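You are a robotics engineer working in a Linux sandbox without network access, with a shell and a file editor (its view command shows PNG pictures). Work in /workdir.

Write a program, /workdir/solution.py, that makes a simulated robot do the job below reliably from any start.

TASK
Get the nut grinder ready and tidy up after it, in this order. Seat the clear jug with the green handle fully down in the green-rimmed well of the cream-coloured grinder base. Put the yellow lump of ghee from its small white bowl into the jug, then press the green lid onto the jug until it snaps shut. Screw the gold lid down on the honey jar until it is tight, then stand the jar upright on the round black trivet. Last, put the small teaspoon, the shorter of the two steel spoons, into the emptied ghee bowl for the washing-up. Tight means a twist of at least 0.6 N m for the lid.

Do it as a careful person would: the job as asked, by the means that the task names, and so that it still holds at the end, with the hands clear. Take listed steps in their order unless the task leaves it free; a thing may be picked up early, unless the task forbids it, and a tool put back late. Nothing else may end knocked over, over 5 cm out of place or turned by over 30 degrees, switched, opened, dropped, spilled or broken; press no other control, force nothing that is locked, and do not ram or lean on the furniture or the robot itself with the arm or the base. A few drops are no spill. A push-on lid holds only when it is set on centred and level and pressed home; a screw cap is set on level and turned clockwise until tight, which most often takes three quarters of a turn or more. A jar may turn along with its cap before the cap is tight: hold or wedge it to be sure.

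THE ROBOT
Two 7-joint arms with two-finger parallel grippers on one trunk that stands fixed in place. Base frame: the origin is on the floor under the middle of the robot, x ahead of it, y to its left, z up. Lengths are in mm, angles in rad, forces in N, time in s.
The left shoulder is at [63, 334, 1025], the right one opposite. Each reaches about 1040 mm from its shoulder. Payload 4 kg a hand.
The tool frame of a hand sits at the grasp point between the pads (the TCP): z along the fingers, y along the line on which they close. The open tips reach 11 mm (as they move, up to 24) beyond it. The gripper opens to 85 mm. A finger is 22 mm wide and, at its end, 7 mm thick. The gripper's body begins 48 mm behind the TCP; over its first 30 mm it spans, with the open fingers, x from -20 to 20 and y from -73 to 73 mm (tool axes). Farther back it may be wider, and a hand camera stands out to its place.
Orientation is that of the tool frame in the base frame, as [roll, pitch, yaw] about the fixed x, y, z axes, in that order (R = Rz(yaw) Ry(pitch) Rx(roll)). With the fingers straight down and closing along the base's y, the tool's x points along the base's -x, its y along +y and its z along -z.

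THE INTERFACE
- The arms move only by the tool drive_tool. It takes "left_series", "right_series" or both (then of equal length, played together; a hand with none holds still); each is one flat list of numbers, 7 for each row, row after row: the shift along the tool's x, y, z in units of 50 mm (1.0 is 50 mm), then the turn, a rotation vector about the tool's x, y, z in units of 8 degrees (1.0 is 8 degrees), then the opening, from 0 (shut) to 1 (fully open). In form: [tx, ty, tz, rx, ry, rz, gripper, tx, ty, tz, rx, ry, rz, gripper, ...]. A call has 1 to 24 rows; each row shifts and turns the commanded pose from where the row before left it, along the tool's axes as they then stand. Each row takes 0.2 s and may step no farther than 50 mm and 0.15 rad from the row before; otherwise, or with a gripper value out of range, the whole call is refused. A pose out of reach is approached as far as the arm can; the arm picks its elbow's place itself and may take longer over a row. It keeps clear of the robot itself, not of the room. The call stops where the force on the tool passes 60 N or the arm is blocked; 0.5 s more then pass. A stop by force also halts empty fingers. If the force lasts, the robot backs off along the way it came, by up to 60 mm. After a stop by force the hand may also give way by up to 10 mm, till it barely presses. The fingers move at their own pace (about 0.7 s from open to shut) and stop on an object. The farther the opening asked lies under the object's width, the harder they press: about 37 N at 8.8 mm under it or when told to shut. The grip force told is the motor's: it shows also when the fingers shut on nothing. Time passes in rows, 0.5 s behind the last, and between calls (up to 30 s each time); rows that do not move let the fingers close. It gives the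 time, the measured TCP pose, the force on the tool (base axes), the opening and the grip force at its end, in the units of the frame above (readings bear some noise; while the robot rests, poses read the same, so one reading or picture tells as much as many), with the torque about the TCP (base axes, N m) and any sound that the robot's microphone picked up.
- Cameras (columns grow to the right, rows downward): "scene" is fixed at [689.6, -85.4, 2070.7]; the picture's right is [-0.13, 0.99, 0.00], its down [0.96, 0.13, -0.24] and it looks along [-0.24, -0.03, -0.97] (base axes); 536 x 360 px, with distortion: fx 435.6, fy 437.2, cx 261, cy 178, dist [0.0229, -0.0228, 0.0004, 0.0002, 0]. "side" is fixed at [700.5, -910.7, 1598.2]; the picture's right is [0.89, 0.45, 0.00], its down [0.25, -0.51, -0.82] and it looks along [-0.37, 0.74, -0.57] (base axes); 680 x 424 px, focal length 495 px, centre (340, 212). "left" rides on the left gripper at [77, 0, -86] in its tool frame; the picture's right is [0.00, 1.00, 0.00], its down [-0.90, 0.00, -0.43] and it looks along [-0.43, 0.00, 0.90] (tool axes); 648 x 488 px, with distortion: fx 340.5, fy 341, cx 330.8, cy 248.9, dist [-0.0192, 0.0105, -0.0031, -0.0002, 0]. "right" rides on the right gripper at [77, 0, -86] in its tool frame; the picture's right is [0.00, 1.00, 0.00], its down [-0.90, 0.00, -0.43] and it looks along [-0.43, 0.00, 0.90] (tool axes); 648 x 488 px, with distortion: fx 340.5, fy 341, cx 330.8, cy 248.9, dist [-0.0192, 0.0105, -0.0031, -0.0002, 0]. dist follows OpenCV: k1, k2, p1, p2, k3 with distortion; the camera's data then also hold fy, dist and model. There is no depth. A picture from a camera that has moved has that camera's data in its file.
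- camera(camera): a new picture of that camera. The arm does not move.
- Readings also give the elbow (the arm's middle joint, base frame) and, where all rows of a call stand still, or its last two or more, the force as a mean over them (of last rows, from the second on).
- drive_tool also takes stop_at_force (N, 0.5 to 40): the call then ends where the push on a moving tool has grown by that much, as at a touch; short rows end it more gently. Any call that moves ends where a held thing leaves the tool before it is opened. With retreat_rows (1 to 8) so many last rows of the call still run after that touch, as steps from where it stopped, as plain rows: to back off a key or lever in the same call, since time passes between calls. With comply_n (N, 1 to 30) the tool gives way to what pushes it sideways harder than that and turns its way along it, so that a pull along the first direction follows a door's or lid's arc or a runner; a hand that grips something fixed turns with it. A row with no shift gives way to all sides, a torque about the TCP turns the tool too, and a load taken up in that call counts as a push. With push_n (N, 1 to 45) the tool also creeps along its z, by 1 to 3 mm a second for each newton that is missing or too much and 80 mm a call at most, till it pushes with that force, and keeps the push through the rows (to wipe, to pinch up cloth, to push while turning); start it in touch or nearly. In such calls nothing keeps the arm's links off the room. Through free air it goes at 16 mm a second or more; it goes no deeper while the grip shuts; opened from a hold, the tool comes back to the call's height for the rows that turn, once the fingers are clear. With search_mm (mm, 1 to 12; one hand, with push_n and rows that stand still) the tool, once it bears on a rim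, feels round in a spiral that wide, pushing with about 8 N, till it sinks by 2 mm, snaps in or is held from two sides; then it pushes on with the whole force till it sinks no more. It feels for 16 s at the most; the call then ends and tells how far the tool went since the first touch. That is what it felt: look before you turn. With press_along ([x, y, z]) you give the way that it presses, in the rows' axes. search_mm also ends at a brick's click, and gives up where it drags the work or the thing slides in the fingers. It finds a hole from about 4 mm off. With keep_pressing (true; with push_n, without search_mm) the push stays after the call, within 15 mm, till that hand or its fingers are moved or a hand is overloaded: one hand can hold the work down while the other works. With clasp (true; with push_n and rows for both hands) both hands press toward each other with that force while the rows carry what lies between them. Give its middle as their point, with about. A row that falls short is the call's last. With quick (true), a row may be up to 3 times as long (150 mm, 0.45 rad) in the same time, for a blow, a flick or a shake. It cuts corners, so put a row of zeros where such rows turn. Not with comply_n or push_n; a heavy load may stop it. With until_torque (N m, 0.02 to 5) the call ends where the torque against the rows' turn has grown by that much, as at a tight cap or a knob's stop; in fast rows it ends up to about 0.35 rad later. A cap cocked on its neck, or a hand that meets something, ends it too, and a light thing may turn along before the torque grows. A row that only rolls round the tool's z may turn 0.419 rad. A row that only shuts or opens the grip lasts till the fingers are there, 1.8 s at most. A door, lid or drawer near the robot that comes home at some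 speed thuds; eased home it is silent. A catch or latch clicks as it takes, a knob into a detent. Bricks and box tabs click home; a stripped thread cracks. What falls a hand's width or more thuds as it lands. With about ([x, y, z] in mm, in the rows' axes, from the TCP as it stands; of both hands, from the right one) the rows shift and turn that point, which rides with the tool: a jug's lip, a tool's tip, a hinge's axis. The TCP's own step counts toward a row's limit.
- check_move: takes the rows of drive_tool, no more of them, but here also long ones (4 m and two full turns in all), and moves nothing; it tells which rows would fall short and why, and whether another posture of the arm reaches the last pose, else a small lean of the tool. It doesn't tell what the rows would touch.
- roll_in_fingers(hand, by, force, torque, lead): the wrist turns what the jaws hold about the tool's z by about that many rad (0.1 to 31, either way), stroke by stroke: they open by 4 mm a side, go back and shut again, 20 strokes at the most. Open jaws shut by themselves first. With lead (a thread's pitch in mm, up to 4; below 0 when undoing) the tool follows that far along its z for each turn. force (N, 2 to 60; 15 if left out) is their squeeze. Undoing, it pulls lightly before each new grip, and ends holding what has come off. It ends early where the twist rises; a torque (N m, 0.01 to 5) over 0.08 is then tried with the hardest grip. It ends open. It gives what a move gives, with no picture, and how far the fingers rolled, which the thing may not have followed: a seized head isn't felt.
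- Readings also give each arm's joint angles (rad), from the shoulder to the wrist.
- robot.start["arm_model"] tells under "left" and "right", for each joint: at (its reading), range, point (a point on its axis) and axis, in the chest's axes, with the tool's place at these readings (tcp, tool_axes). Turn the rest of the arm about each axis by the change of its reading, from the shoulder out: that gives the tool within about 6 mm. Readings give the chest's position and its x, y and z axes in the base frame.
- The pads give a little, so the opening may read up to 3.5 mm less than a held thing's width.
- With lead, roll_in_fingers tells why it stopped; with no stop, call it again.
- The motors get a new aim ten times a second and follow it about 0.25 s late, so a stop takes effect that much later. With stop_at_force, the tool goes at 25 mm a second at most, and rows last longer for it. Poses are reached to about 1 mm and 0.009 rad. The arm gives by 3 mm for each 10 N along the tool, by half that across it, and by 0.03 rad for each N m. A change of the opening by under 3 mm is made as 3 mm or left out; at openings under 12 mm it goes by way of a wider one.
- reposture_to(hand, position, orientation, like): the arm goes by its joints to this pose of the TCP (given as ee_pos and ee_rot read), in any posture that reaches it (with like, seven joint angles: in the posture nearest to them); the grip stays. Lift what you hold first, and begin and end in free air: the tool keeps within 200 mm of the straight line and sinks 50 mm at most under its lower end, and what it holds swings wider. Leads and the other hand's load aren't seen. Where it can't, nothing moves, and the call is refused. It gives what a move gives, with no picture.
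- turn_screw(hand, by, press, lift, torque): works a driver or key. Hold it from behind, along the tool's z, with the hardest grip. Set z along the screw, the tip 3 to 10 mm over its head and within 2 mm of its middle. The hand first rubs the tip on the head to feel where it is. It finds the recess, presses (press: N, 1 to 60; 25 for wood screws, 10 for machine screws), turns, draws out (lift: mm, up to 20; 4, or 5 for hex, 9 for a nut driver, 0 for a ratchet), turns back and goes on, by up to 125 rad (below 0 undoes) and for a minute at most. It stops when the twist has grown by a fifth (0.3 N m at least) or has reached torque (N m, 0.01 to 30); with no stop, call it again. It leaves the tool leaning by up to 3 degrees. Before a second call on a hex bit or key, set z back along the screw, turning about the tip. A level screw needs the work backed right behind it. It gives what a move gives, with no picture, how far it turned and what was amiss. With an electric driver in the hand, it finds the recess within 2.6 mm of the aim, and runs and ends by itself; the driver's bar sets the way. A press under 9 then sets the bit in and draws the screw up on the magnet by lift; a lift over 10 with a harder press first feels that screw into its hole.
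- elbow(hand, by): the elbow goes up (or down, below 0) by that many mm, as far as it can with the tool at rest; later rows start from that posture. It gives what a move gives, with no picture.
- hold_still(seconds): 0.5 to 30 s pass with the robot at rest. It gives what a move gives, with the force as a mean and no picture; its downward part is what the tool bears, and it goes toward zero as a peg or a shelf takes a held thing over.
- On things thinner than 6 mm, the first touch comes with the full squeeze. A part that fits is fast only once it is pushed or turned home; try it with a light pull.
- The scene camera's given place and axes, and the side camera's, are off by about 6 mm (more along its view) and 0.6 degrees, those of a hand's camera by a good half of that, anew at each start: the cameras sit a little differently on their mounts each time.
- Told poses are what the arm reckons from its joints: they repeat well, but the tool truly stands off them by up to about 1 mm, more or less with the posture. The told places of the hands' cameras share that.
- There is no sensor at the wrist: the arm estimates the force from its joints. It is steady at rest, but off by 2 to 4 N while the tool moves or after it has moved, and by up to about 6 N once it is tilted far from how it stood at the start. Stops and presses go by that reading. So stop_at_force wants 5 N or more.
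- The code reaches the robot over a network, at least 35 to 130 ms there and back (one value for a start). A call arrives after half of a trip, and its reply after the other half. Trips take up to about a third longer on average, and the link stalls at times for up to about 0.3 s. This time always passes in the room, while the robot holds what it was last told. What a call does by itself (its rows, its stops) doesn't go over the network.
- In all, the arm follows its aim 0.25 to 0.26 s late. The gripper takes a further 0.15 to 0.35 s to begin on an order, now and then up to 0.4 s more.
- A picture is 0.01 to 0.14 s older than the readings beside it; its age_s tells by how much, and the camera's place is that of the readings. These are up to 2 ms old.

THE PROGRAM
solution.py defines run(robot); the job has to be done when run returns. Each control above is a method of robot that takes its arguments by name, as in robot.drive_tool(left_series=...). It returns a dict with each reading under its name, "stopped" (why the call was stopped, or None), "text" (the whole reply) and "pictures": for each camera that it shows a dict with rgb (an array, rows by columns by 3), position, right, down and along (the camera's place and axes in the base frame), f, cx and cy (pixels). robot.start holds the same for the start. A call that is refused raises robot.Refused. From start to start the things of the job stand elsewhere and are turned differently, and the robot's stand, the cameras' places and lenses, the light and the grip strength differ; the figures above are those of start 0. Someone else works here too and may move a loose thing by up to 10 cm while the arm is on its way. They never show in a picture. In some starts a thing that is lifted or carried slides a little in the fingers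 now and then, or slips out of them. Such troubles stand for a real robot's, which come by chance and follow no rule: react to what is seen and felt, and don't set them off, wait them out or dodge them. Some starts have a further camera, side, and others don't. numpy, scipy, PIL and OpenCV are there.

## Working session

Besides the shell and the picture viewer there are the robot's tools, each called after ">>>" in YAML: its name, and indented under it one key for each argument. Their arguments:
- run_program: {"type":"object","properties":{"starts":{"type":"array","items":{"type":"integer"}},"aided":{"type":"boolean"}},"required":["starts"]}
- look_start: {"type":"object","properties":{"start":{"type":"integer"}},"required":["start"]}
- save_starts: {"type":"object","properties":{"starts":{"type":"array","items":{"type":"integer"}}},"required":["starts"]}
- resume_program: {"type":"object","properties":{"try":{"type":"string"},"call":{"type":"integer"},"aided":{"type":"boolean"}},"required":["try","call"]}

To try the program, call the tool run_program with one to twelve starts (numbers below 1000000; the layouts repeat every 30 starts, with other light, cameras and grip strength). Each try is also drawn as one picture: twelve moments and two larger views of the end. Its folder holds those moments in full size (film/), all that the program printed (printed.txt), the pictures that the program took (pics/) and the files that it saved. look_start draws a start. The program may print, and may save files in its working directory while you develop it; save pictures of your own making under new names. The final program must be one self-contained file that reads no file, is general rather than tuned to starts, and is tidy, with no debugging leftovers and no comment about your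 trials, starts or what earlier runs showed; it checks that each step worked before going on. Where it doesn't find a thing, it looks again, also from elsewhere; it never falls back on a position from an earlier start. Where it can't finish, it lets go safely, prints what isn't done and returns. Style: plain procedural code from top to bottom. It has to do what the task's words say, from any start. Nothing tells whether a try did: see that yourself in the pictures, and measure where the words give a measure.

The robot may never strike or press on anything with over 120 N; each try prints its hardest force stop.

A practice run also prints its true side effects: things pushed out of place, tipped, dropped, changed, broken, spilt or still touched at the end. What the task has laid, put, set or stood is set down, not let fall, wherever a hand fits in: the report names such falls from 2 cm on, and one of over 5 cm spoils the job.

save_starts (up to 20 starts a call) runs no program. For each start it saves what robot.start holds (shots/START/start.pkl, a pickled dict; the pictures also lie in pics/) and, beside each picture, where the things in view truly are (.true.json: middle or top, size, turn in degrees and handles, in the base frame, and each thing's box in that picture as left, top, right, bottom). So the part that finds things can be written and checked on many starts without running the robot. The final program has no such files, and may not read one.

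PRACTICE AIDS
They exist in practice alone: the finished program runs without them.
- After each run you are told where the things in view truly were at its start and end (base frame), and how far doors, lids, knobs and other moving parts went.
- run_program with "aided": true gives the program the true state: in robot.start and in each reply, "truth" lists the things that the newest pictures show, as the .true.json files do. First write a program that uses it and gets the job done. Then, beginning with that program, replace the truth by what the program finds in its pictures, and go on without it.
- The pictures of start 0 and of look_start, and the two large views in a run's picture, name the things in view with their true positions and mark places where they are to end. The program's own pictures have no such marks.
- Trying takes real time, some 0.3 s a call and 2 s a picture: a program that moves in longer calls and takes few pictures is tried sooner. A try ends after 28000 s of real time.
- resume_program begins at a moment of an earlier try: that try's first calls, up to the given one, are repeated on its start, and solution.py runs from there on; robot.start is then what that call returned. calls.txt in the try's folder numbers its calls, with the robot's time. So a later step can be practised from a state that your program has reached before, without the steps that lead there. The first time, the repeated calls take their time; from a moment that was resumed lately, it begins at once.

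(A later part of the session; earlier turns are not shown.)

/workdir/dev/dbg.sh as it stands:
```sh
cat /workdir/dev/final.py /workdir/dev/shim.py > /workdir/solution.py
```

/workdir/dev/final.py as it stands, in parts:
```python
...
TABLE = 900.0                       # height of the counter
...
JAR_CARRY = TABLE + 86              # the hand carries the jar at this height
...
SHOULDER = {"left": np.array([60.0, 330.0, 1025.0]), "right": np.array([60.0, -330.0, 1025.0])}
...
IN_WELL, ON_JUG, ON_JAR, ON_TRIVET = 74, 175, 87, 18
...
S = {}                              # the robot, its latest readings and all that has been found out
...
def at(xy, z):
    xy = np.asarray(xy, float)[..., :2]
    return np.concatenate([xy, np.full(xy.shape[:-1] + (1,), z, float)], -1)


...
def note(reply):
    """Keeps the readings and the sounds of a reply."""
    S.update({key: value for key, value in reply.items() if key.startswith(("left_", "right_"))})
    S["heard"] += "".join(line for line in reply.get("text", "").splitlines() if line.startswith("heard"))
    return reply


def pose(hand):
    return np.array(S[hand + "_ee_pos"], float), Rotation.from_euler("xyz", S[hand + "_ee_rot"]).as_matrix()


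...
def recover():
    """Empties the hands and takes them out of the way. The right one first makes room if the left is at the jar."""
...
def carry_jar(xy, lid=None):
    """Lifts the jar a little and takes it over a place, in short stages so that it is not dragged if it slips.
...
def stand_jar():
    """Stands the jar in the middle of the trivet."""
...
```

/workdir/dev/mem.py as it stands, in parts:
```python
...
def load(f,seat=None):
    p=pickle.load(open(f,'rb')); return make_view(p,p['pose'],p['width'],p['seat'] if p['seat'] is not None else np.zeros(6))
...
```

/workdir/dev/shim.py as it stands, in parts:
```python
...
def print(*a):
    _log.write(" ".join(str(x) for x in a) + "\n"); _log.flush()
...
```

```bash
cd /workdir; for d in runs/030_start110 runs/032_start126 runs/032_start142 runs/032_start143 runs/031_*; do n=$(grep -n -E "Setback.*(jar on the trivet|gold lid)" $d/log.txt | head -1 | cut -d: -f1); [ -n "$n" ] && { echo "## $d"; sed -n "$((n-5)),$((n+3))p" $d/log.txt | sed 's/ J\[[^]]*\]//' | cut -c1-200; }; done
```

```text
## runs/030_start110
  FIT close #61 gold lid [409.3  42.8] foot 87 turn 0 score 1.51 err [-0.7 -0.2]
460.1 l n1 [409.0, 44.3, 946.7] F[0.5, 0.0, -1.2] w69.1 f34.7 tw-0.07 
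463.0 r n12 [349.6, -459.8, 1199.3] F[0.2, -0.5, 1.1] w84.8 f0.1 tw-0.04 
  POSTURE right [-0.264, 0.019, 0.164, 1.347, 0.0, 1.775, 0.005]
467.4 l n5 [409.3, 43.9, 986.5] F[2.5, 1.3, 1.8] w59.5 f34.5 tw0.08 ['stopped in row 5 (left hand): the held thing left the tool; the commanded pose is now the measured one']
Setback while trying to stand the jar on the trivet: stopped in row 5 (left hand): the held thing left the tool; the commanded pose is now the measured one
468.5 l n1 [409.4, 44.0, 986.5] F[1.7, 0.5, -0.4] w59.5 f33.5 tw0.04 ['stopped in row 1 (left hand): the force on the tool changed by as much as was asked; the commanded pose now li']
469.6 l n1 [409.3, 44.0, 986.6] F[0.9, 0.6, -1.8] w85.1 f0.1 tw0.01 
470.9 l n4 [400.5, 99.9, 1007.3] F[0.9, -0.9, -1.5] w85.1 f0.0 tw-0.03 
## runs/032_start126
  FIT look #62 trivet [348.6 369.2] foot 0 turn 0 score 0.46 err [0.6 2.2]
471.9 r n16 [350.6, -460.7, 1199.0] F[0.0, -0.8, 0.5] w85.1 f0.1 tw0.29 
472.6 l n1 [351.2, 316.5, 986.4] F[2.7, -3.7, -0.2] w58.1 f33.3 tw0.33 
473.4 l n1 [351.2, 316.5, 986.4] F[2.7, -3.5, -0.1] w58.1 f33.1 tw0.34 
474.6 l n20 [351.4, 315.3, 985.4] F[3.3, -3.8, 0.2] w58.1 f33.3 tw0.28 ['stopped in row 4 (left hand): the force on the tool changed by as much as was asked; the commanded pose now li']
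Setback while trying to stand the jar on the trivet: the jar does not come to stand where it should
477.6 l n12 [387.5, 90.4, 986.9] F[1.2, 1.2, 0.2] w58.1 f33.2 tw0.30 
478.6 l n1 [388.2, 91.4, 986.6] F[3.1, 1.1, -0.8] w58.1 f32.7 tw0.24 ['stopped in row 1 (left hand): the force on the tool changed by as much as was asked; the commanded pose now li']
479.8 l n1 [388.3, 91.4, 986.7] F[2.7, 0.4, 1.3] w85.1 f0.1 tw0.26 
## runs/032_start142
  FIT close #61 gold lid [302.  120.7] foot 87 turn 0 score 1.42 err [ 0.  -0.3]
502.8 l n1 [302.3, 120.7, 947.0] F[-1.7, -1.9, 1.4] w69.2 f44.0 tw0.07 
506.2 r n14 [350.6, -461.1, 1199.3] F[1.1, 0.7, -1.1] w85.1 f0.0 tw0.01 
507.9 l n5 [303.0, 120.9, 985.2] F[-0.6, -0.7, -5.9] w69.2 f44.3 tw0.03 
509.9 l n12 [331.0, 234.9, 985.2] F[0.5, -0.8, 1.1] w58.3 f1.5 tw0.01 ['stopped in row 7 (left hand): the held thing left the tool; the commanded pose is now the measured one']
Setback while trying to stand the jar on the trivet: stopped in row 7 (left hand): the held thing left the tool; the commanded pose is now the measured one
511.8 l n6 [301.9, 121.0, 985.7] F[-1.0, 0.5, 2.2] w0.0 f34.9 tw-0.06 
512.8 l n1 [301.9, 121.3, 973.8] F[0.1, 0.6, 1.9] w0.0 f34.7 tw0.06 ['stopped in row 1 (left hand): the held thing left the tool; the commanded pose is now the measured one']
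While clearing the left hand: stopped in row 1 (left hand): the held thing left the tool; the commanded pose is now the measured one
## runs/032_start143
  FIT look #62 trivet [385.7 357.6] foot 0 turn 0 score 0.61 err [-0.3 -1.4]
477.4 r n16 [350.8, -458.8, 1200.7] F[-2.1, -1.3, 0.3] w85.2 f0.1 tw-0.14 
478.1 l n1 [383.0, 304.4, 986.9] F[-0.3, -7.0, -0.2] w58.4 f38.2 tw-0.14 
479.6 l n4 [386.0, 358.4, 987.2] F[0.8, -6.3, -0.2] w58.4 f38.2 tw-0.22 
480.9 l n20 [386.3, 358.1, 987.1] F[0.9, -3.2, -1.5] w58.4 f38.0 tw-0.23 ['stopped in row 3 (left hand): the force on the tool changed by as much as was asked; the commanded pose now li']
Setback while trying to stand the jar on the trivet: the jar does not come to stand where it should
484.5 l n15 [353.5, 81.5, 986.8] F[-0.2, 2.7, 3.0] w58.4 f38.7 tw-0.34 
485.2 l n1 [353.5, 78.6, 986.6] F[0.3, 2.6, 5.7] w58.4 f38.1 tw-0.28 
486.4 l n1 [352.9, 78.0, 985.7] F[-0.2, -0.2, -2.8] w58.4 f38.4 tw-0.03 ['stopped in row 1 (left hand): the force on the tool changed by as much as was asked; the commanded pose now li']
```

```bash
cd /workdir; sed -n '/===== stand_jar/,/===== clear_spoon/p' runs/035_start149/log.txt | sed 's/ J\[[^]]*\]//' | cut -c1-140 | sed -n 14,75p
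```

```text
  POSTURE left [-0.382, 0.168, 0.065, 2.157, 0.016, -0.665, -0.021]
462.8 l n18 [349.0, 459.4, 1200.5] F[-0.9, 1.5, 3.5] w85.3 f0.1 tw0.07 
466.3 l n14 [382.5, 115.1, 1167.9] F[-2.5, 1.1, 2.1] w85.3 f0.0 tw-0.28 
470.1 r n12 [360.8, 8.3, 1172.8] F[2.5, -0.4, 0.4] w85.3 f0.1 tw-0.17 
  FIT look #56 gold lid [389.3  41.3] foot 87 turn 0 score 1.43 err [0.3 0.3]
472.4 r n2 [314.4, -42.5, 1172.8] F[1.1, 0.1, 0.6] w85.3 f0.1 tw-0.25 
  FIT survey #57 gold lid [389.   41.2] foot 87 turn 0 score 1.46 err [0.  0.2]
477.7 l n21 [383.1, 115.3, 1064.7] F[-2.4, 1.0, 1.5] w85.3 f0.1 tw-0.31 
  FIT close #58 gold lid [388.9  41. ] foot 87 turn 0 score 1.49 err [-0.1 -0. ]
482.2 l n18 [383.0, 115.4, 974.4] F[-2.7, -0.7, 2.0] w85.3 f0.1 tw-0.34 
  FIT close #59 gold lid [388.9  41. ] foot 87 turn 0 score 1.49 err [-0.1 -0. ]
485.6 l n9 [386.5, 79.0, 961.3] F[-2.3, 1.0, 3.0] w85.3 f0.1 tw-0.26 
  FIT close #60 gold lid [388.9  41. ] foot 87 turn 0 score 1.50 err [-0.1  0. ]
488.3 l n9 [388.8, 41.9, 947.5] F[-3.1, 0.3, 1.7] w85.3 f0.0 tw-0.28 
  FIT close #61 gold lid [388.9  41.1] foot 87 turn 0 score 1.49 err [-0.1  0.1]
490.7 l n1 [389.7, 42.3, 947.3] F[-1.8, 0.8, 1.8] w68.0 f38.5 tw-0.32 
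493.7 r n12 [349.7, -459.6, 1199.8] F[0.3, -1.2, 1.9] w85.3 f0.1 tw-0.37 
  HELD gold lid slid [-1.1 -0.6  1.4] turned [-0.  -0.1 -0.1] err [ 1.4  0.3 -0.6] tilt 0
495.6 l n5 [389.5, 42.0, 987.9] F[-2.1, 1.7, -4.0] w68.0 f38.6 tw-0.17 
  HELD gold lid slid [-1.2 -0.8  1.3] turned [-0.1 -0.6 -0.2] err [1.7 0.1 0. ] tilt 0
497.1 l n3 [385.5, 64.8, 988.3] F[-2.9, 0.9, -3.7] w68.0 f38.4 tw-0.36 
  HELD gold lid slid [-1.4 -0.5  1. ] turned [-0.1 -0.6 -0.2] err [1.5 0.2 0.3] tilt 0
498.5 l n3 [381.3, 87.7, 988.2] F[-1.0, 0.6, -1.7] w68.0 f38.7 tw-0.20 
  HELD gold lid slid [-0.9 -1.   1. ] turned [-0.  -0.5 -0.1] err [ 1.7  1.  -0.3] tilt 0
500.1 l n3 [378.3, 111.0, 987.3] F[-2.5, -0.2, -3.4] w68.0 f38.7 tw-0.27 
  HELD gold lid slid [-1.  -0.9  1.4] turned [-0.  -0.4 -0.1] err [ 1.7 -0.  -0.4] tilt 0
501.6 l n3 [374.1, 134.1, 988.0] F[-2.2, 1.0, -2.8] w68.0 f38.2 tw-0.19 
  HELD gold lid slid [-1.  -0.7  1.5] turned [-0.  -0.2 -0. ] err [1.2 0.  0.2] tilt 0
503.0 l n3 [370.6, 156.2, 987.7] F[-3.2, 1.5, -2.9] w68.0 f38.5 tw-0.34 
  HELD gold lid slid [-1.1 -0.7  1.4] turned [-0.  -0.3 -0. ] err [ 0.7  0.2 -0.2] tilt 0
504.6 l n3 [367.3, 179.4, 987.2] F[-2.1, -0.9, -2.9] w68.0 f38.8 tw-0.23 
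  HELD gold lid slid [-1.1 -0.6  1.3] turned [-0.  -0.4 -0.1] err [ 1.4  0.3 -0.6] tilt 0
506.1 l n3 [363.1, 202.5, 987.7] F[-1.9, 1.1, -2.3] w67.2 f36.0 tw-0.22 
  HELD gold lid slid [-2.  -0.5  3.9] turned [ 0.  -2.3  0.1] err [0.3 0.3 0.2] tilt 2
507.6 l n3 [359.5, 225.0, 989.0] F[-1.2, 0.4, -4.0] w67.2 f35.0 tw-0.18 
  HELD gold lid slid [-1.8 -0.4  3.8] turned [ 0.1 -2.2  0.2] err [ 0.6  0.7 -0.3] tilt 2
509.0 l n3 [356.6, 248.0, 989.2] F[-2.5, -0.1, -3.0] w67.2 f35.3 tw-0.27 
513.6 r n16 [263.0, 65.5, 1165.0] F[0.0, 0.0, 1.1] w85.3 f0.1 tw-0.20 
  FIT close #72 trivet [353.9 247.5] foot 0 turn 0 score 0.73 err [-0.1  0.5]
518.5 r n16 [348.9, -458.8, 1199.5] F[0.3, -0.4, 1.1] w85.3 f0.0 tw-0.27 
  HELD gold lid slid [-1.7 -0.4  4. ] turned [ 0.  -2.2  0.1] err [ 1.  -0.1  0.2] tilt 2
519.6 l n1 [356.0, 247.5, 988.5] F[-2.4, 0.5, -2.3] w67.2 f36.2 tw-0.27 
  HELD gold lid slid [-1.7 -0.4  4. ] turned [ 0.  -2.1  0.1] err [ 1.1 -0.1  0.2] tilt 2
520.7 l n1 [356.0, 247.5, 988.5] F[-2.2, 0.4, -2.5] w67.2 f35.7 tw-0.25 
524.2 l n24 [355.8, 246.6, 967.5] F[-2.3, 1.2, -3.1] w67.2 f35.7 tw-0.28 ['stopped in row 14 (left hand): the force on the tool changed by a
525.4 l n1 [355.9, 246.6, 967.6] F[-2.1, 1.7, 1.4] w84.8 f0.0 tw-0.27 
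526.8 l n3 [351.3, 302.9, 987.8] F[-2.1, -0.2, 2.6] w84.8 f0.1 tw-0.24 
528.2 l n4 [351.3, 303.2, 1164.8] F[-1.6, 1.7, 0.9] w84.8 f0.0 tw-0.12 
532.4 l n14 [350.3, 459.4, 1199.7] F[-2.9, 2.1, 3.7] w84.8 f0.1 tw0.07 
537.8 l n18 [611.6, 586.4, 1196.7] F[0.2, 2.7, 3.3] w84.8 f0.0 tw0.08 
  POSTURE left [-0.504, 0.023, -0.077, 1.344, -0.002, 1.772, 0.007]
===== stand_jar
547.9 l n7 [295.7, 263.5, 1182.7] F[-0.9, 1.0, 0.1] w84.8 f0.0 tw0.03 
  FIT look #75 gold lid [355.8 245.2] foot 105 turn 0 score 1.37 err [0.8 0.2]
550.2 l n2 [229.1, 282.6, 1182.4] F[-0.2, 1.4, 0.6] w84.8 f0.0 tw0.05 
  FIT survey #76 gold lid [355.7 245.2] foot 105 turn 0 score 1.40 err [0.7 0.2]
552.4 l n2 [295.8, 263.4, 1182.9] F[-1.0, 2.4, 0.0] w84.8 f0.1 tw0.17 
  FIT look #77 trivet [355.5 246.8] foot 0 turn 0 score 1.12 err [ 1.5 -0.2]
===== clear_spoon
```

```bash
cd /workdir; for d in 032_start126 032_start143 032_start142; do echo "## $d"; grep -n -E "w69\.[0-9] f[34]|w68\.[0-9] f[34]|w58" runs/$d/log.txt | sed 's/ J\[[^]]*\]//' | cut -c1-120 | awk '$2=="l"' | tail -12 | head -7; done; head -3 runs/032_start126/calls.txt | cut -c1-200; ls runs/032_start126 | tail -30
```

```text
## 032_start126
56:115.0 l n3 [535.8, 335.0, 1165.8] F[0.7, -1.1, 0.0] w58.3 f0.1 tw0.12 
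57:122.8 l n10 [535.5, 336.2, 984.7] F[-0.1, 0.5, 1.4] w58.3 f0.0 tw0.22 
59:125.9 l n11 [536.1, 335.4, 935.7] F[-0.5, 0.8, 1.1] w58.1 f0.1 tw0.17 ['stopped in row 11 (left hand): the force on t
60:126.6 l n1 [536.6, 336.1, 936.9] F[0.4, 0.0, 0.7] w58.3 f0.0 tw0.20 
270:463.9 l n13 [351.0, 316.3, 986.3] F[3.2, -3.5, 0.3] w58.1 f33.9 tw0.24 
275:472.6 l n1 [351.2, 316.5, 986.4] F[2.7, -3.7, -0.2] w58.1 f33.3 tw0.33 
276:473.4 l n1 [351.2, 316.5, 986.4] F[2.7, -3.5, -0.1] w58.1 f33.1 tw0.34 
## 032_start143
56:114.0 l n3 [586.1, 334.2, 1165.6] F[0.6, 0.0, 2.2] w58.4 f0.0 tw-0.12 
57:121.7 l n10 [585.8, 334.4, 984.9] F[0.1, -0.5, 2.9] w58.4 f0.0 tw-0.30 
59:125.0 l n11 [586.1, 334.9, 935.7] F[0.7, 0.3, 2.9] w58.0 f0.0 tw-0.30 ['stopped in row 11 (left hand): the force on t
60:125.8 l n1 [586.0, 334.6, 936.7] F[1.9, 0.2, 1.6] w58.4 f0.1 tw-0.27 
156:296.9 l n1 [353.9, 77.5, 946.8] F[2.7, -1.2, 0.2] w68.8 f38.9 tw0.02 
269:467.9 l n13 [382.7, 304.4, 986.9] F[0.0, -6.6, 1.4] w58.4 f30.5 tw-0.09 
274:478.1 l n1 [383.0, 304.4, 986.9] F[-0.3, -7.0, -0.2] w58.4 f38.2 tw-0.14 
## 032_start142
56:120.2 l n3 [537.9, 334.6, 1165.0] F[0.5, -0.3, 2.2] w58.3 f0.0 tw-0.12 
57:128.1 l n10 [538.2, 334.3, 984.8] F[0.8, -0.7, 0.9] w58.3 f0.1 tw-0.06 
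59:131.4 l n11 [538.1, 334.1, 936.4] F[-2.5, 1.1, 1.9] w58.3 f0.1 tw-0.17 ['stopped in row 11 (left hand): the force on 
60:132.4 l n1 [538.5, 333.9, 937.5] F[-0.7, 0.9, 0.9] w58.3 f0.1 tw-0.14 
156:312.5 l n1 [302.0, 119.9, 946.0] F[-1.3, 0.3, 1.3] w69.2 f44.5 tw-0.04 
278:502.8 l n1 [302.3, 120.7, 947.0] F[-1.7, -1.9, 1.4] w69.2 f44.0 tw0.07 
280:507.9 l n5 [303.0, 120.9, 985.2] F[-0.6, -0.7, -5.9] w69.2 f44.3 tw0.03 
1 5.4 s drive_tool
2 6.3 s drive_tool
3 11.7 s drive_tool
408_survey.pkl
409_survey.pkl
410_survey.pkl
411_survey.pkl
412_survey.pkl
413_survey.pkl
414_survey.pkl
415_survey.pkl
416_follow.pkl
417_follow.pkl
418_survey.pkl
419_survey.pkl
420_survey.pkl
421_survey.pkl
422_survey.pkl
423_survey.pkl
424_survey.pkl
425_survey.pkl
426_survey.pkl
427_survey.pkl
428_survey.pkl
429_survey.pkl
430_follow.pkl
calls.txt
film
film.png
log.txt
pics
printed.txt
solution.py
```

```bash
cd /workdir; for d in 032_start126 032_start143; do echo "## $d"; sed -n 266,270p runs/$d/log.txt | sed 's/ J\[[^]]*\]//' | cut -c1-140; t=$(awk '$2=="l" && /w58\.[14] f3/ {print $1; exit}' runs/$d/log.txt); grep -B4 -F " $t s" runs/$d/calls.txt; done; sed -n 276,281p runs/032_start142/log.txt | cut -c1-100;  grep -B4 -F " 509.9 s" runs/032_start142/calls.txt; du -sh runs
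```

```text
## 032_start126
  FIT close #61 gold lid [388.6  90.8] foot 87 turn 0 score 1.49 err [-0.4 -0.2]
455.3 l n1 [388.6, 90.6, 948.0] F[2.2, 0.6, 1.6] w67.1 f34.8 tw0.25 
458.3 r n12 [350.0, -460.9, 1199.3] F[-0.1, -0.2, 0.8] w85.1 f0.0 tw0.26 
460.3 l n5 [388.8, 90.1, 987.1] F[2.9, 0.0, 3.7] w60.7 f34.8 tw0.30 
463.9 l n13 [351.0, 316.3, 986.3] F[3.2, -3.5, 0.3] w58.1 f33.9 tw0.24 
262 453.3 s camera
263 455.3 s drive_tool
264 458.3 s drive_tool
265 460.3 s drive_tool
266 463.9 s drive_tool
## 032_start143
459.9 l n1 [353.9, 79.9, 946.4] F[2.0, -0.1, 0.6] w67.2 f38.7 tw-0.03 
463.1 r n13 [350.2, -459.3, 1200.8] F[-0.7, 0.3, 0.6] w85.2 f0.0 tw-0.11 
464.7 l n5 [353.5, 80.3, 986.7] F[-0.5, -1.9, -0.3] w62.0 f3.3 tw-0.08 
467.9 l n13 [382.7, 304.4, 986.9] F[0.0, -6.6, 1.4] w58.4 f30.5 tw-0.09 
472.4 r n16 [291.2, 120.7, 1164.7] F[0.5, 0.9, 1.5] w85.2 f0.0 tw-0.06 
260 457.9 s camera
261 459.9 s drive_tool
262 463.1 s drive_tool
263 464.7 s drive_tool
264 467.9 s drive_tool
500.4 l n8 [302.3, 120.4, 947.2] F[-0.7, -1.8, 1.8] w85.1 f0.0 tw0.14 J[-0.4, 0.7, -0.2, 2.3, 2.1, -
  FIT close #61 gold lid [302.  120.7] foot 87 turn 0 score 1.42 err [ 0.  -0.3]
502.8 l n1 [302.3, 120.7, 947.0] F[-1.7, -1.9, 1.4] w69.2 f44.0 tw0.07 J[-0.4, 0.7, -0.2, 2.3, 2.1, 
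506.2 r n14 [350.6, -461.1, 1199.3] F[1.1, 0.7, -1.1] w85.1 f0.0 tw0.01 J[-0.0, 0.0, 0.4, 1.4, -0.0,
507.9 l n5 [303.0, 120.9, 985.2] F[-0.6, -0.7, -5.9] w69.2 f44.3 tw0.03 J[-0.4, 0.5, -0.2, 2.3, 2.1,
509.9 l n12 [331.0, 234.9, 985.2] F[0.5, -0.8, 1.1] w58.3 f1.5 tw0.01 J[-0.6, 0.6, -0.1, 2.1, 2.4, -
273 500.5 s camera
274 502.8 s drive_tool
275 506.2 s drive_tool
276 507.9 s drive_tool
277 509.9 s drive_tool
4.8G	runs
```

```bash
cd /workdir; python - <<'E'
import pickle,glob
out={}
for d,key in (("032_start126",388),("032_start143",353),("032_start142",302)):
    seats={}
    for f in sorted(glob.glob(f"runs/{d}/0[456]*.pkl")):
        p=pickle.load(open(f,"rb"))
        if p["seat"] is not None: seats[p["hand"]]=[float(x) for x in p["seat"]]
    out[key]=seats
open("dev/x5.py","w").write(f"""
SEATS = {out}
def run(robot):
    S.clear()
    S.update(robot=robot, heard="", seat={{}}, place={{}}, tall={{}}, taken={{}}, barred=[], screwed=0)
    note(robot.start)
    S["aim"] = {{hand: pose(hand) for hand in SHOULDER}}
    S["opening"] = {{"left": 0, "right": 85}}
    key = min(SEATS, key=lambda k: abs(k - pose("left")[0][0]))
    S["seat"] = {{h: np.array(v) for h, v in SEATS[key].items()}}
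    trivet = np.array({{388: [348., 367.], 353: [386., 359.], 302: [0, 0]}}[key])
    if key == 302: trivet = TRIV
    p, R = pose("left")
    S["place"].update({{"trivet": trivet, "gold lid": p[:2].copy()}})
    S["taken"]["left"] = (p, R, 85, JAR_CARRY)
    grasp = R.T @ (at(p, TABLE + ON_JAR) - p), R.T
    try:
        carry_jar(trivet, grasp)
        print("no slip"); return
    except Setback as trouble:
        print("Setback", trouble); recover()
    for _ in range(4):
        try:
            if stand_jar(): break
        except Setback as trouble:
            print("Setback", trouble); recover()
    print("All done.")
""")
E
grep -m2 "FIT look.*trivet" runs/032_start142/log.txt
```

```text
  FIT look #37 trivet [354.1 329.4] foot 0 turn 0 score 1.06 err [ 2.1 -0.6]
  FIT look #53 trivet [354.4 329.7] foot 0 turn 0 score 1.05 err [ 2.4 -0.3]
```

```bash
cd /workdir; sed -i 's/trivet = TRIV/trivet = np.array([354., 329.5])/' dev/x5.py; cat dev/final.py dev/shim.py dev/x5.py > solution.py
```

```text
(no output)
```

>>> resume_program:
  try: "032_start126"
  call: 264
  aided: true

```text
start 126: the program ran to its end; ended at 593 s after 81 calls; force stops 0; side effects: none; picture: runs/036_start126/film.png
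truly, at the start (base frame, mm): grinder jug middle [520.0, -328.0, 955.0], turned 90.0 degrees; grinder well top [430.0, -140.0, 973.0], turned 90.0 degrees; ghee lump middle [534.0, 335.0, 919.0]; honey jar middle [433.0, 23.0, 948.0], turned 31.0 degrees; trivet middle [352.0, 317.0, 909.0], turned -2.0 degrees; teaspoon middle [580.0, -180.0, 907.0], turned 90.0 degrees; ghee bowl middle [535.0, 335.0, 925.0], turned 90.0 degrees; nut grinder plug middle [337.0, -330.0, 978.0], turned 90.0 degrees; nut grinder middle [443.0, -140.0, 944.0], turned 90.0 degrees; nut grinder cord middle [372.0, -278.0, 910.0]; lid middle [410.0, 160.0, 907.0], turned 90.0 degrees; pulse key middle [519.0, -140.0, 931.0], slid to -0.0 (shut 0.0, open 2.0); pumpkin seed bowl middle [540.0, 219.0, 925.0], turned 90.0 degrees; grinder beater middle [520.0, -348.0, 916.0], turned to 0.0 degrees (shut 0.0, open 360.0); cashew bowl middle [596.0, 118.0, 925.0], turned 90.0 degrees; date middle [624.0, 229.0, 947.0], turned 87.0 degrees
truly, at the end (base frame, mm): grinder jug middle [409.0, -134.0, 1029.0], turned 165.0 degrees; grinder well top [430.0, -140.0, 973.0], turned 90.0 degrees; ghee lump middle [451.0, -121.0, 1000.0]; honey jar middle [352.0, 318.0, 966.0], turned 21.0 degrees; trivet middle [352.0, 317.0, 909.0], turned -2.0 degrees; teaspoon middle [580.0, -180.0, 907.0], turned 90.0 degrees; ghee bowl middle [536.0, 336.0, 925.0], turned 91.0 degrees; lid middle [352.0, 318.0, 1011.0], turned 73.0 degrees; nut grinder plug middle [337.0, -330.0, 978.0], turned 90.0 degrees; side plate middle [430.0, -550.0, 910.0], turned 90.0 degrees; nut grinder cord middle [372.0, -278.0, 910.0]; grinder lid middle [430.0, -140.0, 1093.0], turned 84.0 degrees; pumpkin seed bowl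 middle [540.0, 219.0, 925.0], turned 90.0 degrees; date middle [607.0, 263.0, 941.0], turned 90.0 degrees; date middle [624.0, 229.0, 947.0], turned 87.0 degrees; date middle [629.0, 297.0, 937.0], turned 35.0 degrees
truly, parts that move: pulse key slides from 0 (shut) to 2 (open) mm: -0 at the start, -0 to -0 on the way, -0 at the end; grinder beater turns from 0 (shut) to 360 (open) degrees: 0 at the start, -14.5 to 0 on the way, -14.5 at the end
```

>>> resume_program:
  try: "032_start142"
  call: 275
  aided: true

```text
start 142: the program ran to its end; ended at 652 s after 81 calls; force stops 0; side effects: none; picture: runs/037_start142/film.png
truly, at the start (base frame, mm): grinder jug middle [522.0, -351.0, 955.0], turned 89.0 degrees; grinder well top [430.0, -140.0, 973.0], turned 90.0 degrees; ghee lump middle [534.0, 335.0, 919.0]; honey jar middle [302.0, 120.0, 948.0], turned -8.0 degrees; trivet middle [352.0, 330.0, 909.0], turned 179.0 degrees; teaspoon middle [580.0, -180.0, 907.0], turned 90.0 degrees; ghee bowl middle [535.0, 335.0, 925.0], turned 90.0 degrees; nut grinder middle [443.0, -140.0, 944.0], turned 90.0 degrees; nut grinder plug middle [337.0, -330.0, 978.0], turned 90.0 degrees; lid middle [410.0, 160.0, 907.0], turned 90.0 degrees; nut grinder cord middle [372.0, -278.0, 910.0]; pulse key middle [519.0, -140.0, 931.0], slid to -0.0 (shut 0.0, open 2.0); pumpkin seed bowl middle [540.0, 219.0, 925.0], turned 90.0 degrees; cashew bowl middle [596.0, 118.0, 925.0], turned 90.0 degrees; grinder lid middle [570.0, -20.0, 918.0], turned 90.0 degrees; date middle [624.0, 229.0, 947.0], turned 87.0 degrees
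truly, at the end (base frame, mm): grinder jug middle [411.0, -134.0, 1029.0], turned 165.0 degrees; grinder well top [430.0, -140.0, 973.0], turned 90.0 degrees; ghee lump middle [457.0, -122.0, 1000.0]; honey jar middle [355.0, 329.0, 966.0], turned 5.0 degrees; trivet middle [352.0, 330.0, 909.0], turned 179.0 degrees; teaspoon middle [580.0, -180.0, 907.0], turned 90.0 degrees; ghee bowl middle [536.0, 334.0, 925.0], turned 90.0 degrees; lid middle [355.0, 329.0, 1011.0], turned 69.0 degrees; nut grinder plug middle [337.0, -330.0, 978.0], turned 90.0 degrees; side plate middle [430.0, -550.0, 910.0], turned 90.0 degrees; nut grinder cord middle [372.0, -278.0, 910.0]; grinder lid middle [431.0, -140.0, 1093.0], turned 86.0 degrees; pumpkin seed bowl middle [540.0, 219.0, 925.0], turned 90.0 degrees; date middle [607.0, 263.0, 941.0], turned 90.0 degrees; date middle [629.0, 297.0, 937.0], turned 35.0 degrees; date middle [624.0, 229.0, 947.0], turned 87.0 degrees
truly, parts that move: pulse key slides from 0 (shut) to 2 (open) mm: -0 at the start, -0 to -0 on the way, -0 at the end; grinder beater turns from 0 (shut) to 360 (open) degrees: 0 at the start, -14.6 to 0 on the way, -14.6 at the end
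```

```bash
cd /workdir; for d in 036_start126 037_start142; do echo "## $d"; n=$(grep -n Setback runs/$d/log.txt | head -1 | cut -d: -f1); sed -n "$((n>6?n-6:1)),$((n+4))p" runs/$d/log.txt | sed 's/ J\[[^]]*\]//' | cut -c1-160; grep -E "Setback|FIT look|done|no slip" runs/$d/log.txt; done
```

```text
## 036_start126
  HELD gold lid slid [-1.6 -0.3  0.7] turned [-0.1 -0.2 -0.2] err [-0.3 -0.5 -0.8] tilt 0
461.0 l n5 [388.8, 91.2, 987.7] F[6.2, 0.5, 3.5] w60.5 f34.1 tw0.32 
462.3 l n1 [388.4, 90.1, 986.8] F[3.5, 0.5, 1.1] w85.1 f0.0 tw0.29 
Setback the jar slid out of the fingers
463.7 l n4 [383.2, 146.8, 1007.6] F[3.6, -0.1, 0.3] w85.1 f0.0 tw0.26 
465.1 l n4 [382.5, 146.5, 1164.9] F[3.3, 0.1, 1.2] w85.1 f0.2 tw0.32 
468.6 l n14 [348.9, 460.4, 1199.0] F[1.9, -0.4, 1.4] w85.1 f0.1 tw0.33 
473.1 l n18 [609.9, 586.9, 1197.6] F[2.0, -2.3, 0.5] w85.1 f0.0 tw0.02 
Setback the jar slid out of the fingers
  FIT look #2 gold lid [389.4  85.9] foot 87 turn 0 score 1.42 err [ 0.4 -0.1]
  FIT look #4 trivet [352.  318.1] foot 0 turn 0 score 1.12 err [-0.   1.1]
  FIT look #5 trivet [353.  317.3] foot 0 turn 0 score 1.11 err [1.  0.3]
  FIT look #6 gold lid [388.5  85.9] foot 87 turn 0 score 1.42 err [-0.5 -0.1]
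  FIT look #8 gold lid [389.1  85.3] foot 87 turn 0 score 1.41 err [ 0.1 -0.7]
  FIT look #28 gold lid [351.2 319.9] foot 87 turn 0 score 1.39 err [-0.8  1.9]
  FIT look #30 trivet [351.8 317.5] foot 0 turn 0 score 1.11 err [-0.2  0.5]
All done.
## 037_start142
509.6 l n3 [308.3, 143.7, 986.1] F[0.4, 0.3, -3.8] w69.2 f44.2 tw0.06 
  HELD gold lid slid [-0.9 -0.3  0.6] turned [ 0.2 -0.3  0.5] err [0.5 0.3 0.2] tilt 0
511.1 l n3 [314.2, 166.5, 986.6] F[-1.4, -0.6, -6.2] w69.2 f44.1 tw-0.08 
  HELD gold lid slid [-1.2  0.1  0.6] turned [ 0.1 -0.3  0.3] err [0.  0.3 0.3] tilt 0
513.4 l n3 [319.8, 189.4, 988.4] F[1.1, -2.6, 0.5] w60.0 f42.5 tw0.04 ['stopped in row 3 (left hand): the held thing left the tool; the commanded pose is now th
514.7 l n1 [319.8, 189.4, 988.4] F[0.9, -2.0, 0.5] w85.1 f0.0 tw0.07 
Setback the jar slid out of the fingers
516.2 l n4 [330.2, 245.7, 1009.5] F[-0.3, 0.6, 2.1] w85.1 f0.1 tw-0.04 
517.6 l n4 [329.1, 244.9, 1164.8] F[0.2, -1.4, 0.1] w85.1 f0.0 tw0.07 
521.9 l n18 [349.8, 461.1, 1199.3] F[-1.6, 2.1, 1.0] w85.1 f0.0 tw0.08 
526.5 l n18 [611.4, 587.9, 1197.6] F[2.1, 1.1, 2.2] w85.1 f0.2 tw0.03 
Setback the jar slid out of the fingers
  FIT look #5 gold lid [320.5 183.1] foot 87 turn 0 score 1.38 err [ 1.5 -0.9]
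  FIT look #6 gold lid [320.4 183.3] foot 87 turn 0 score 1.43 err [ 1.4 -0.7]
  FIT look #8 trivet [354.2 329.9] foot 0 turn 0 score 1.04 err [ 2.2 -0.1]
  FIT look #9 gold lid [318.8 183.8] foot 87 turn 0 score 1.38 err [-0.2 -0.2]
  FIT look #11 gold lid [318.8 184. ] foot 87 turn 0 score 1.37 err [-0.2  0. ]
  FIT look #28 gold lid [355.9 328.8] foot 105 turn 0 score 1.39 err [ 0.9 -0.2]
  FIT look #30 trivet [354.5 330.1] foot 0 turn 0 score 1.03 err [2.5 0.1]
All done.
```

```bash
cd /workdir; sh dev/dbg.sh; cp dev/final.py dev/final_v4.py; rm -rf runs/030_* runs/031_* runs/033_* runs/034_*
```

```text
(no output)
```

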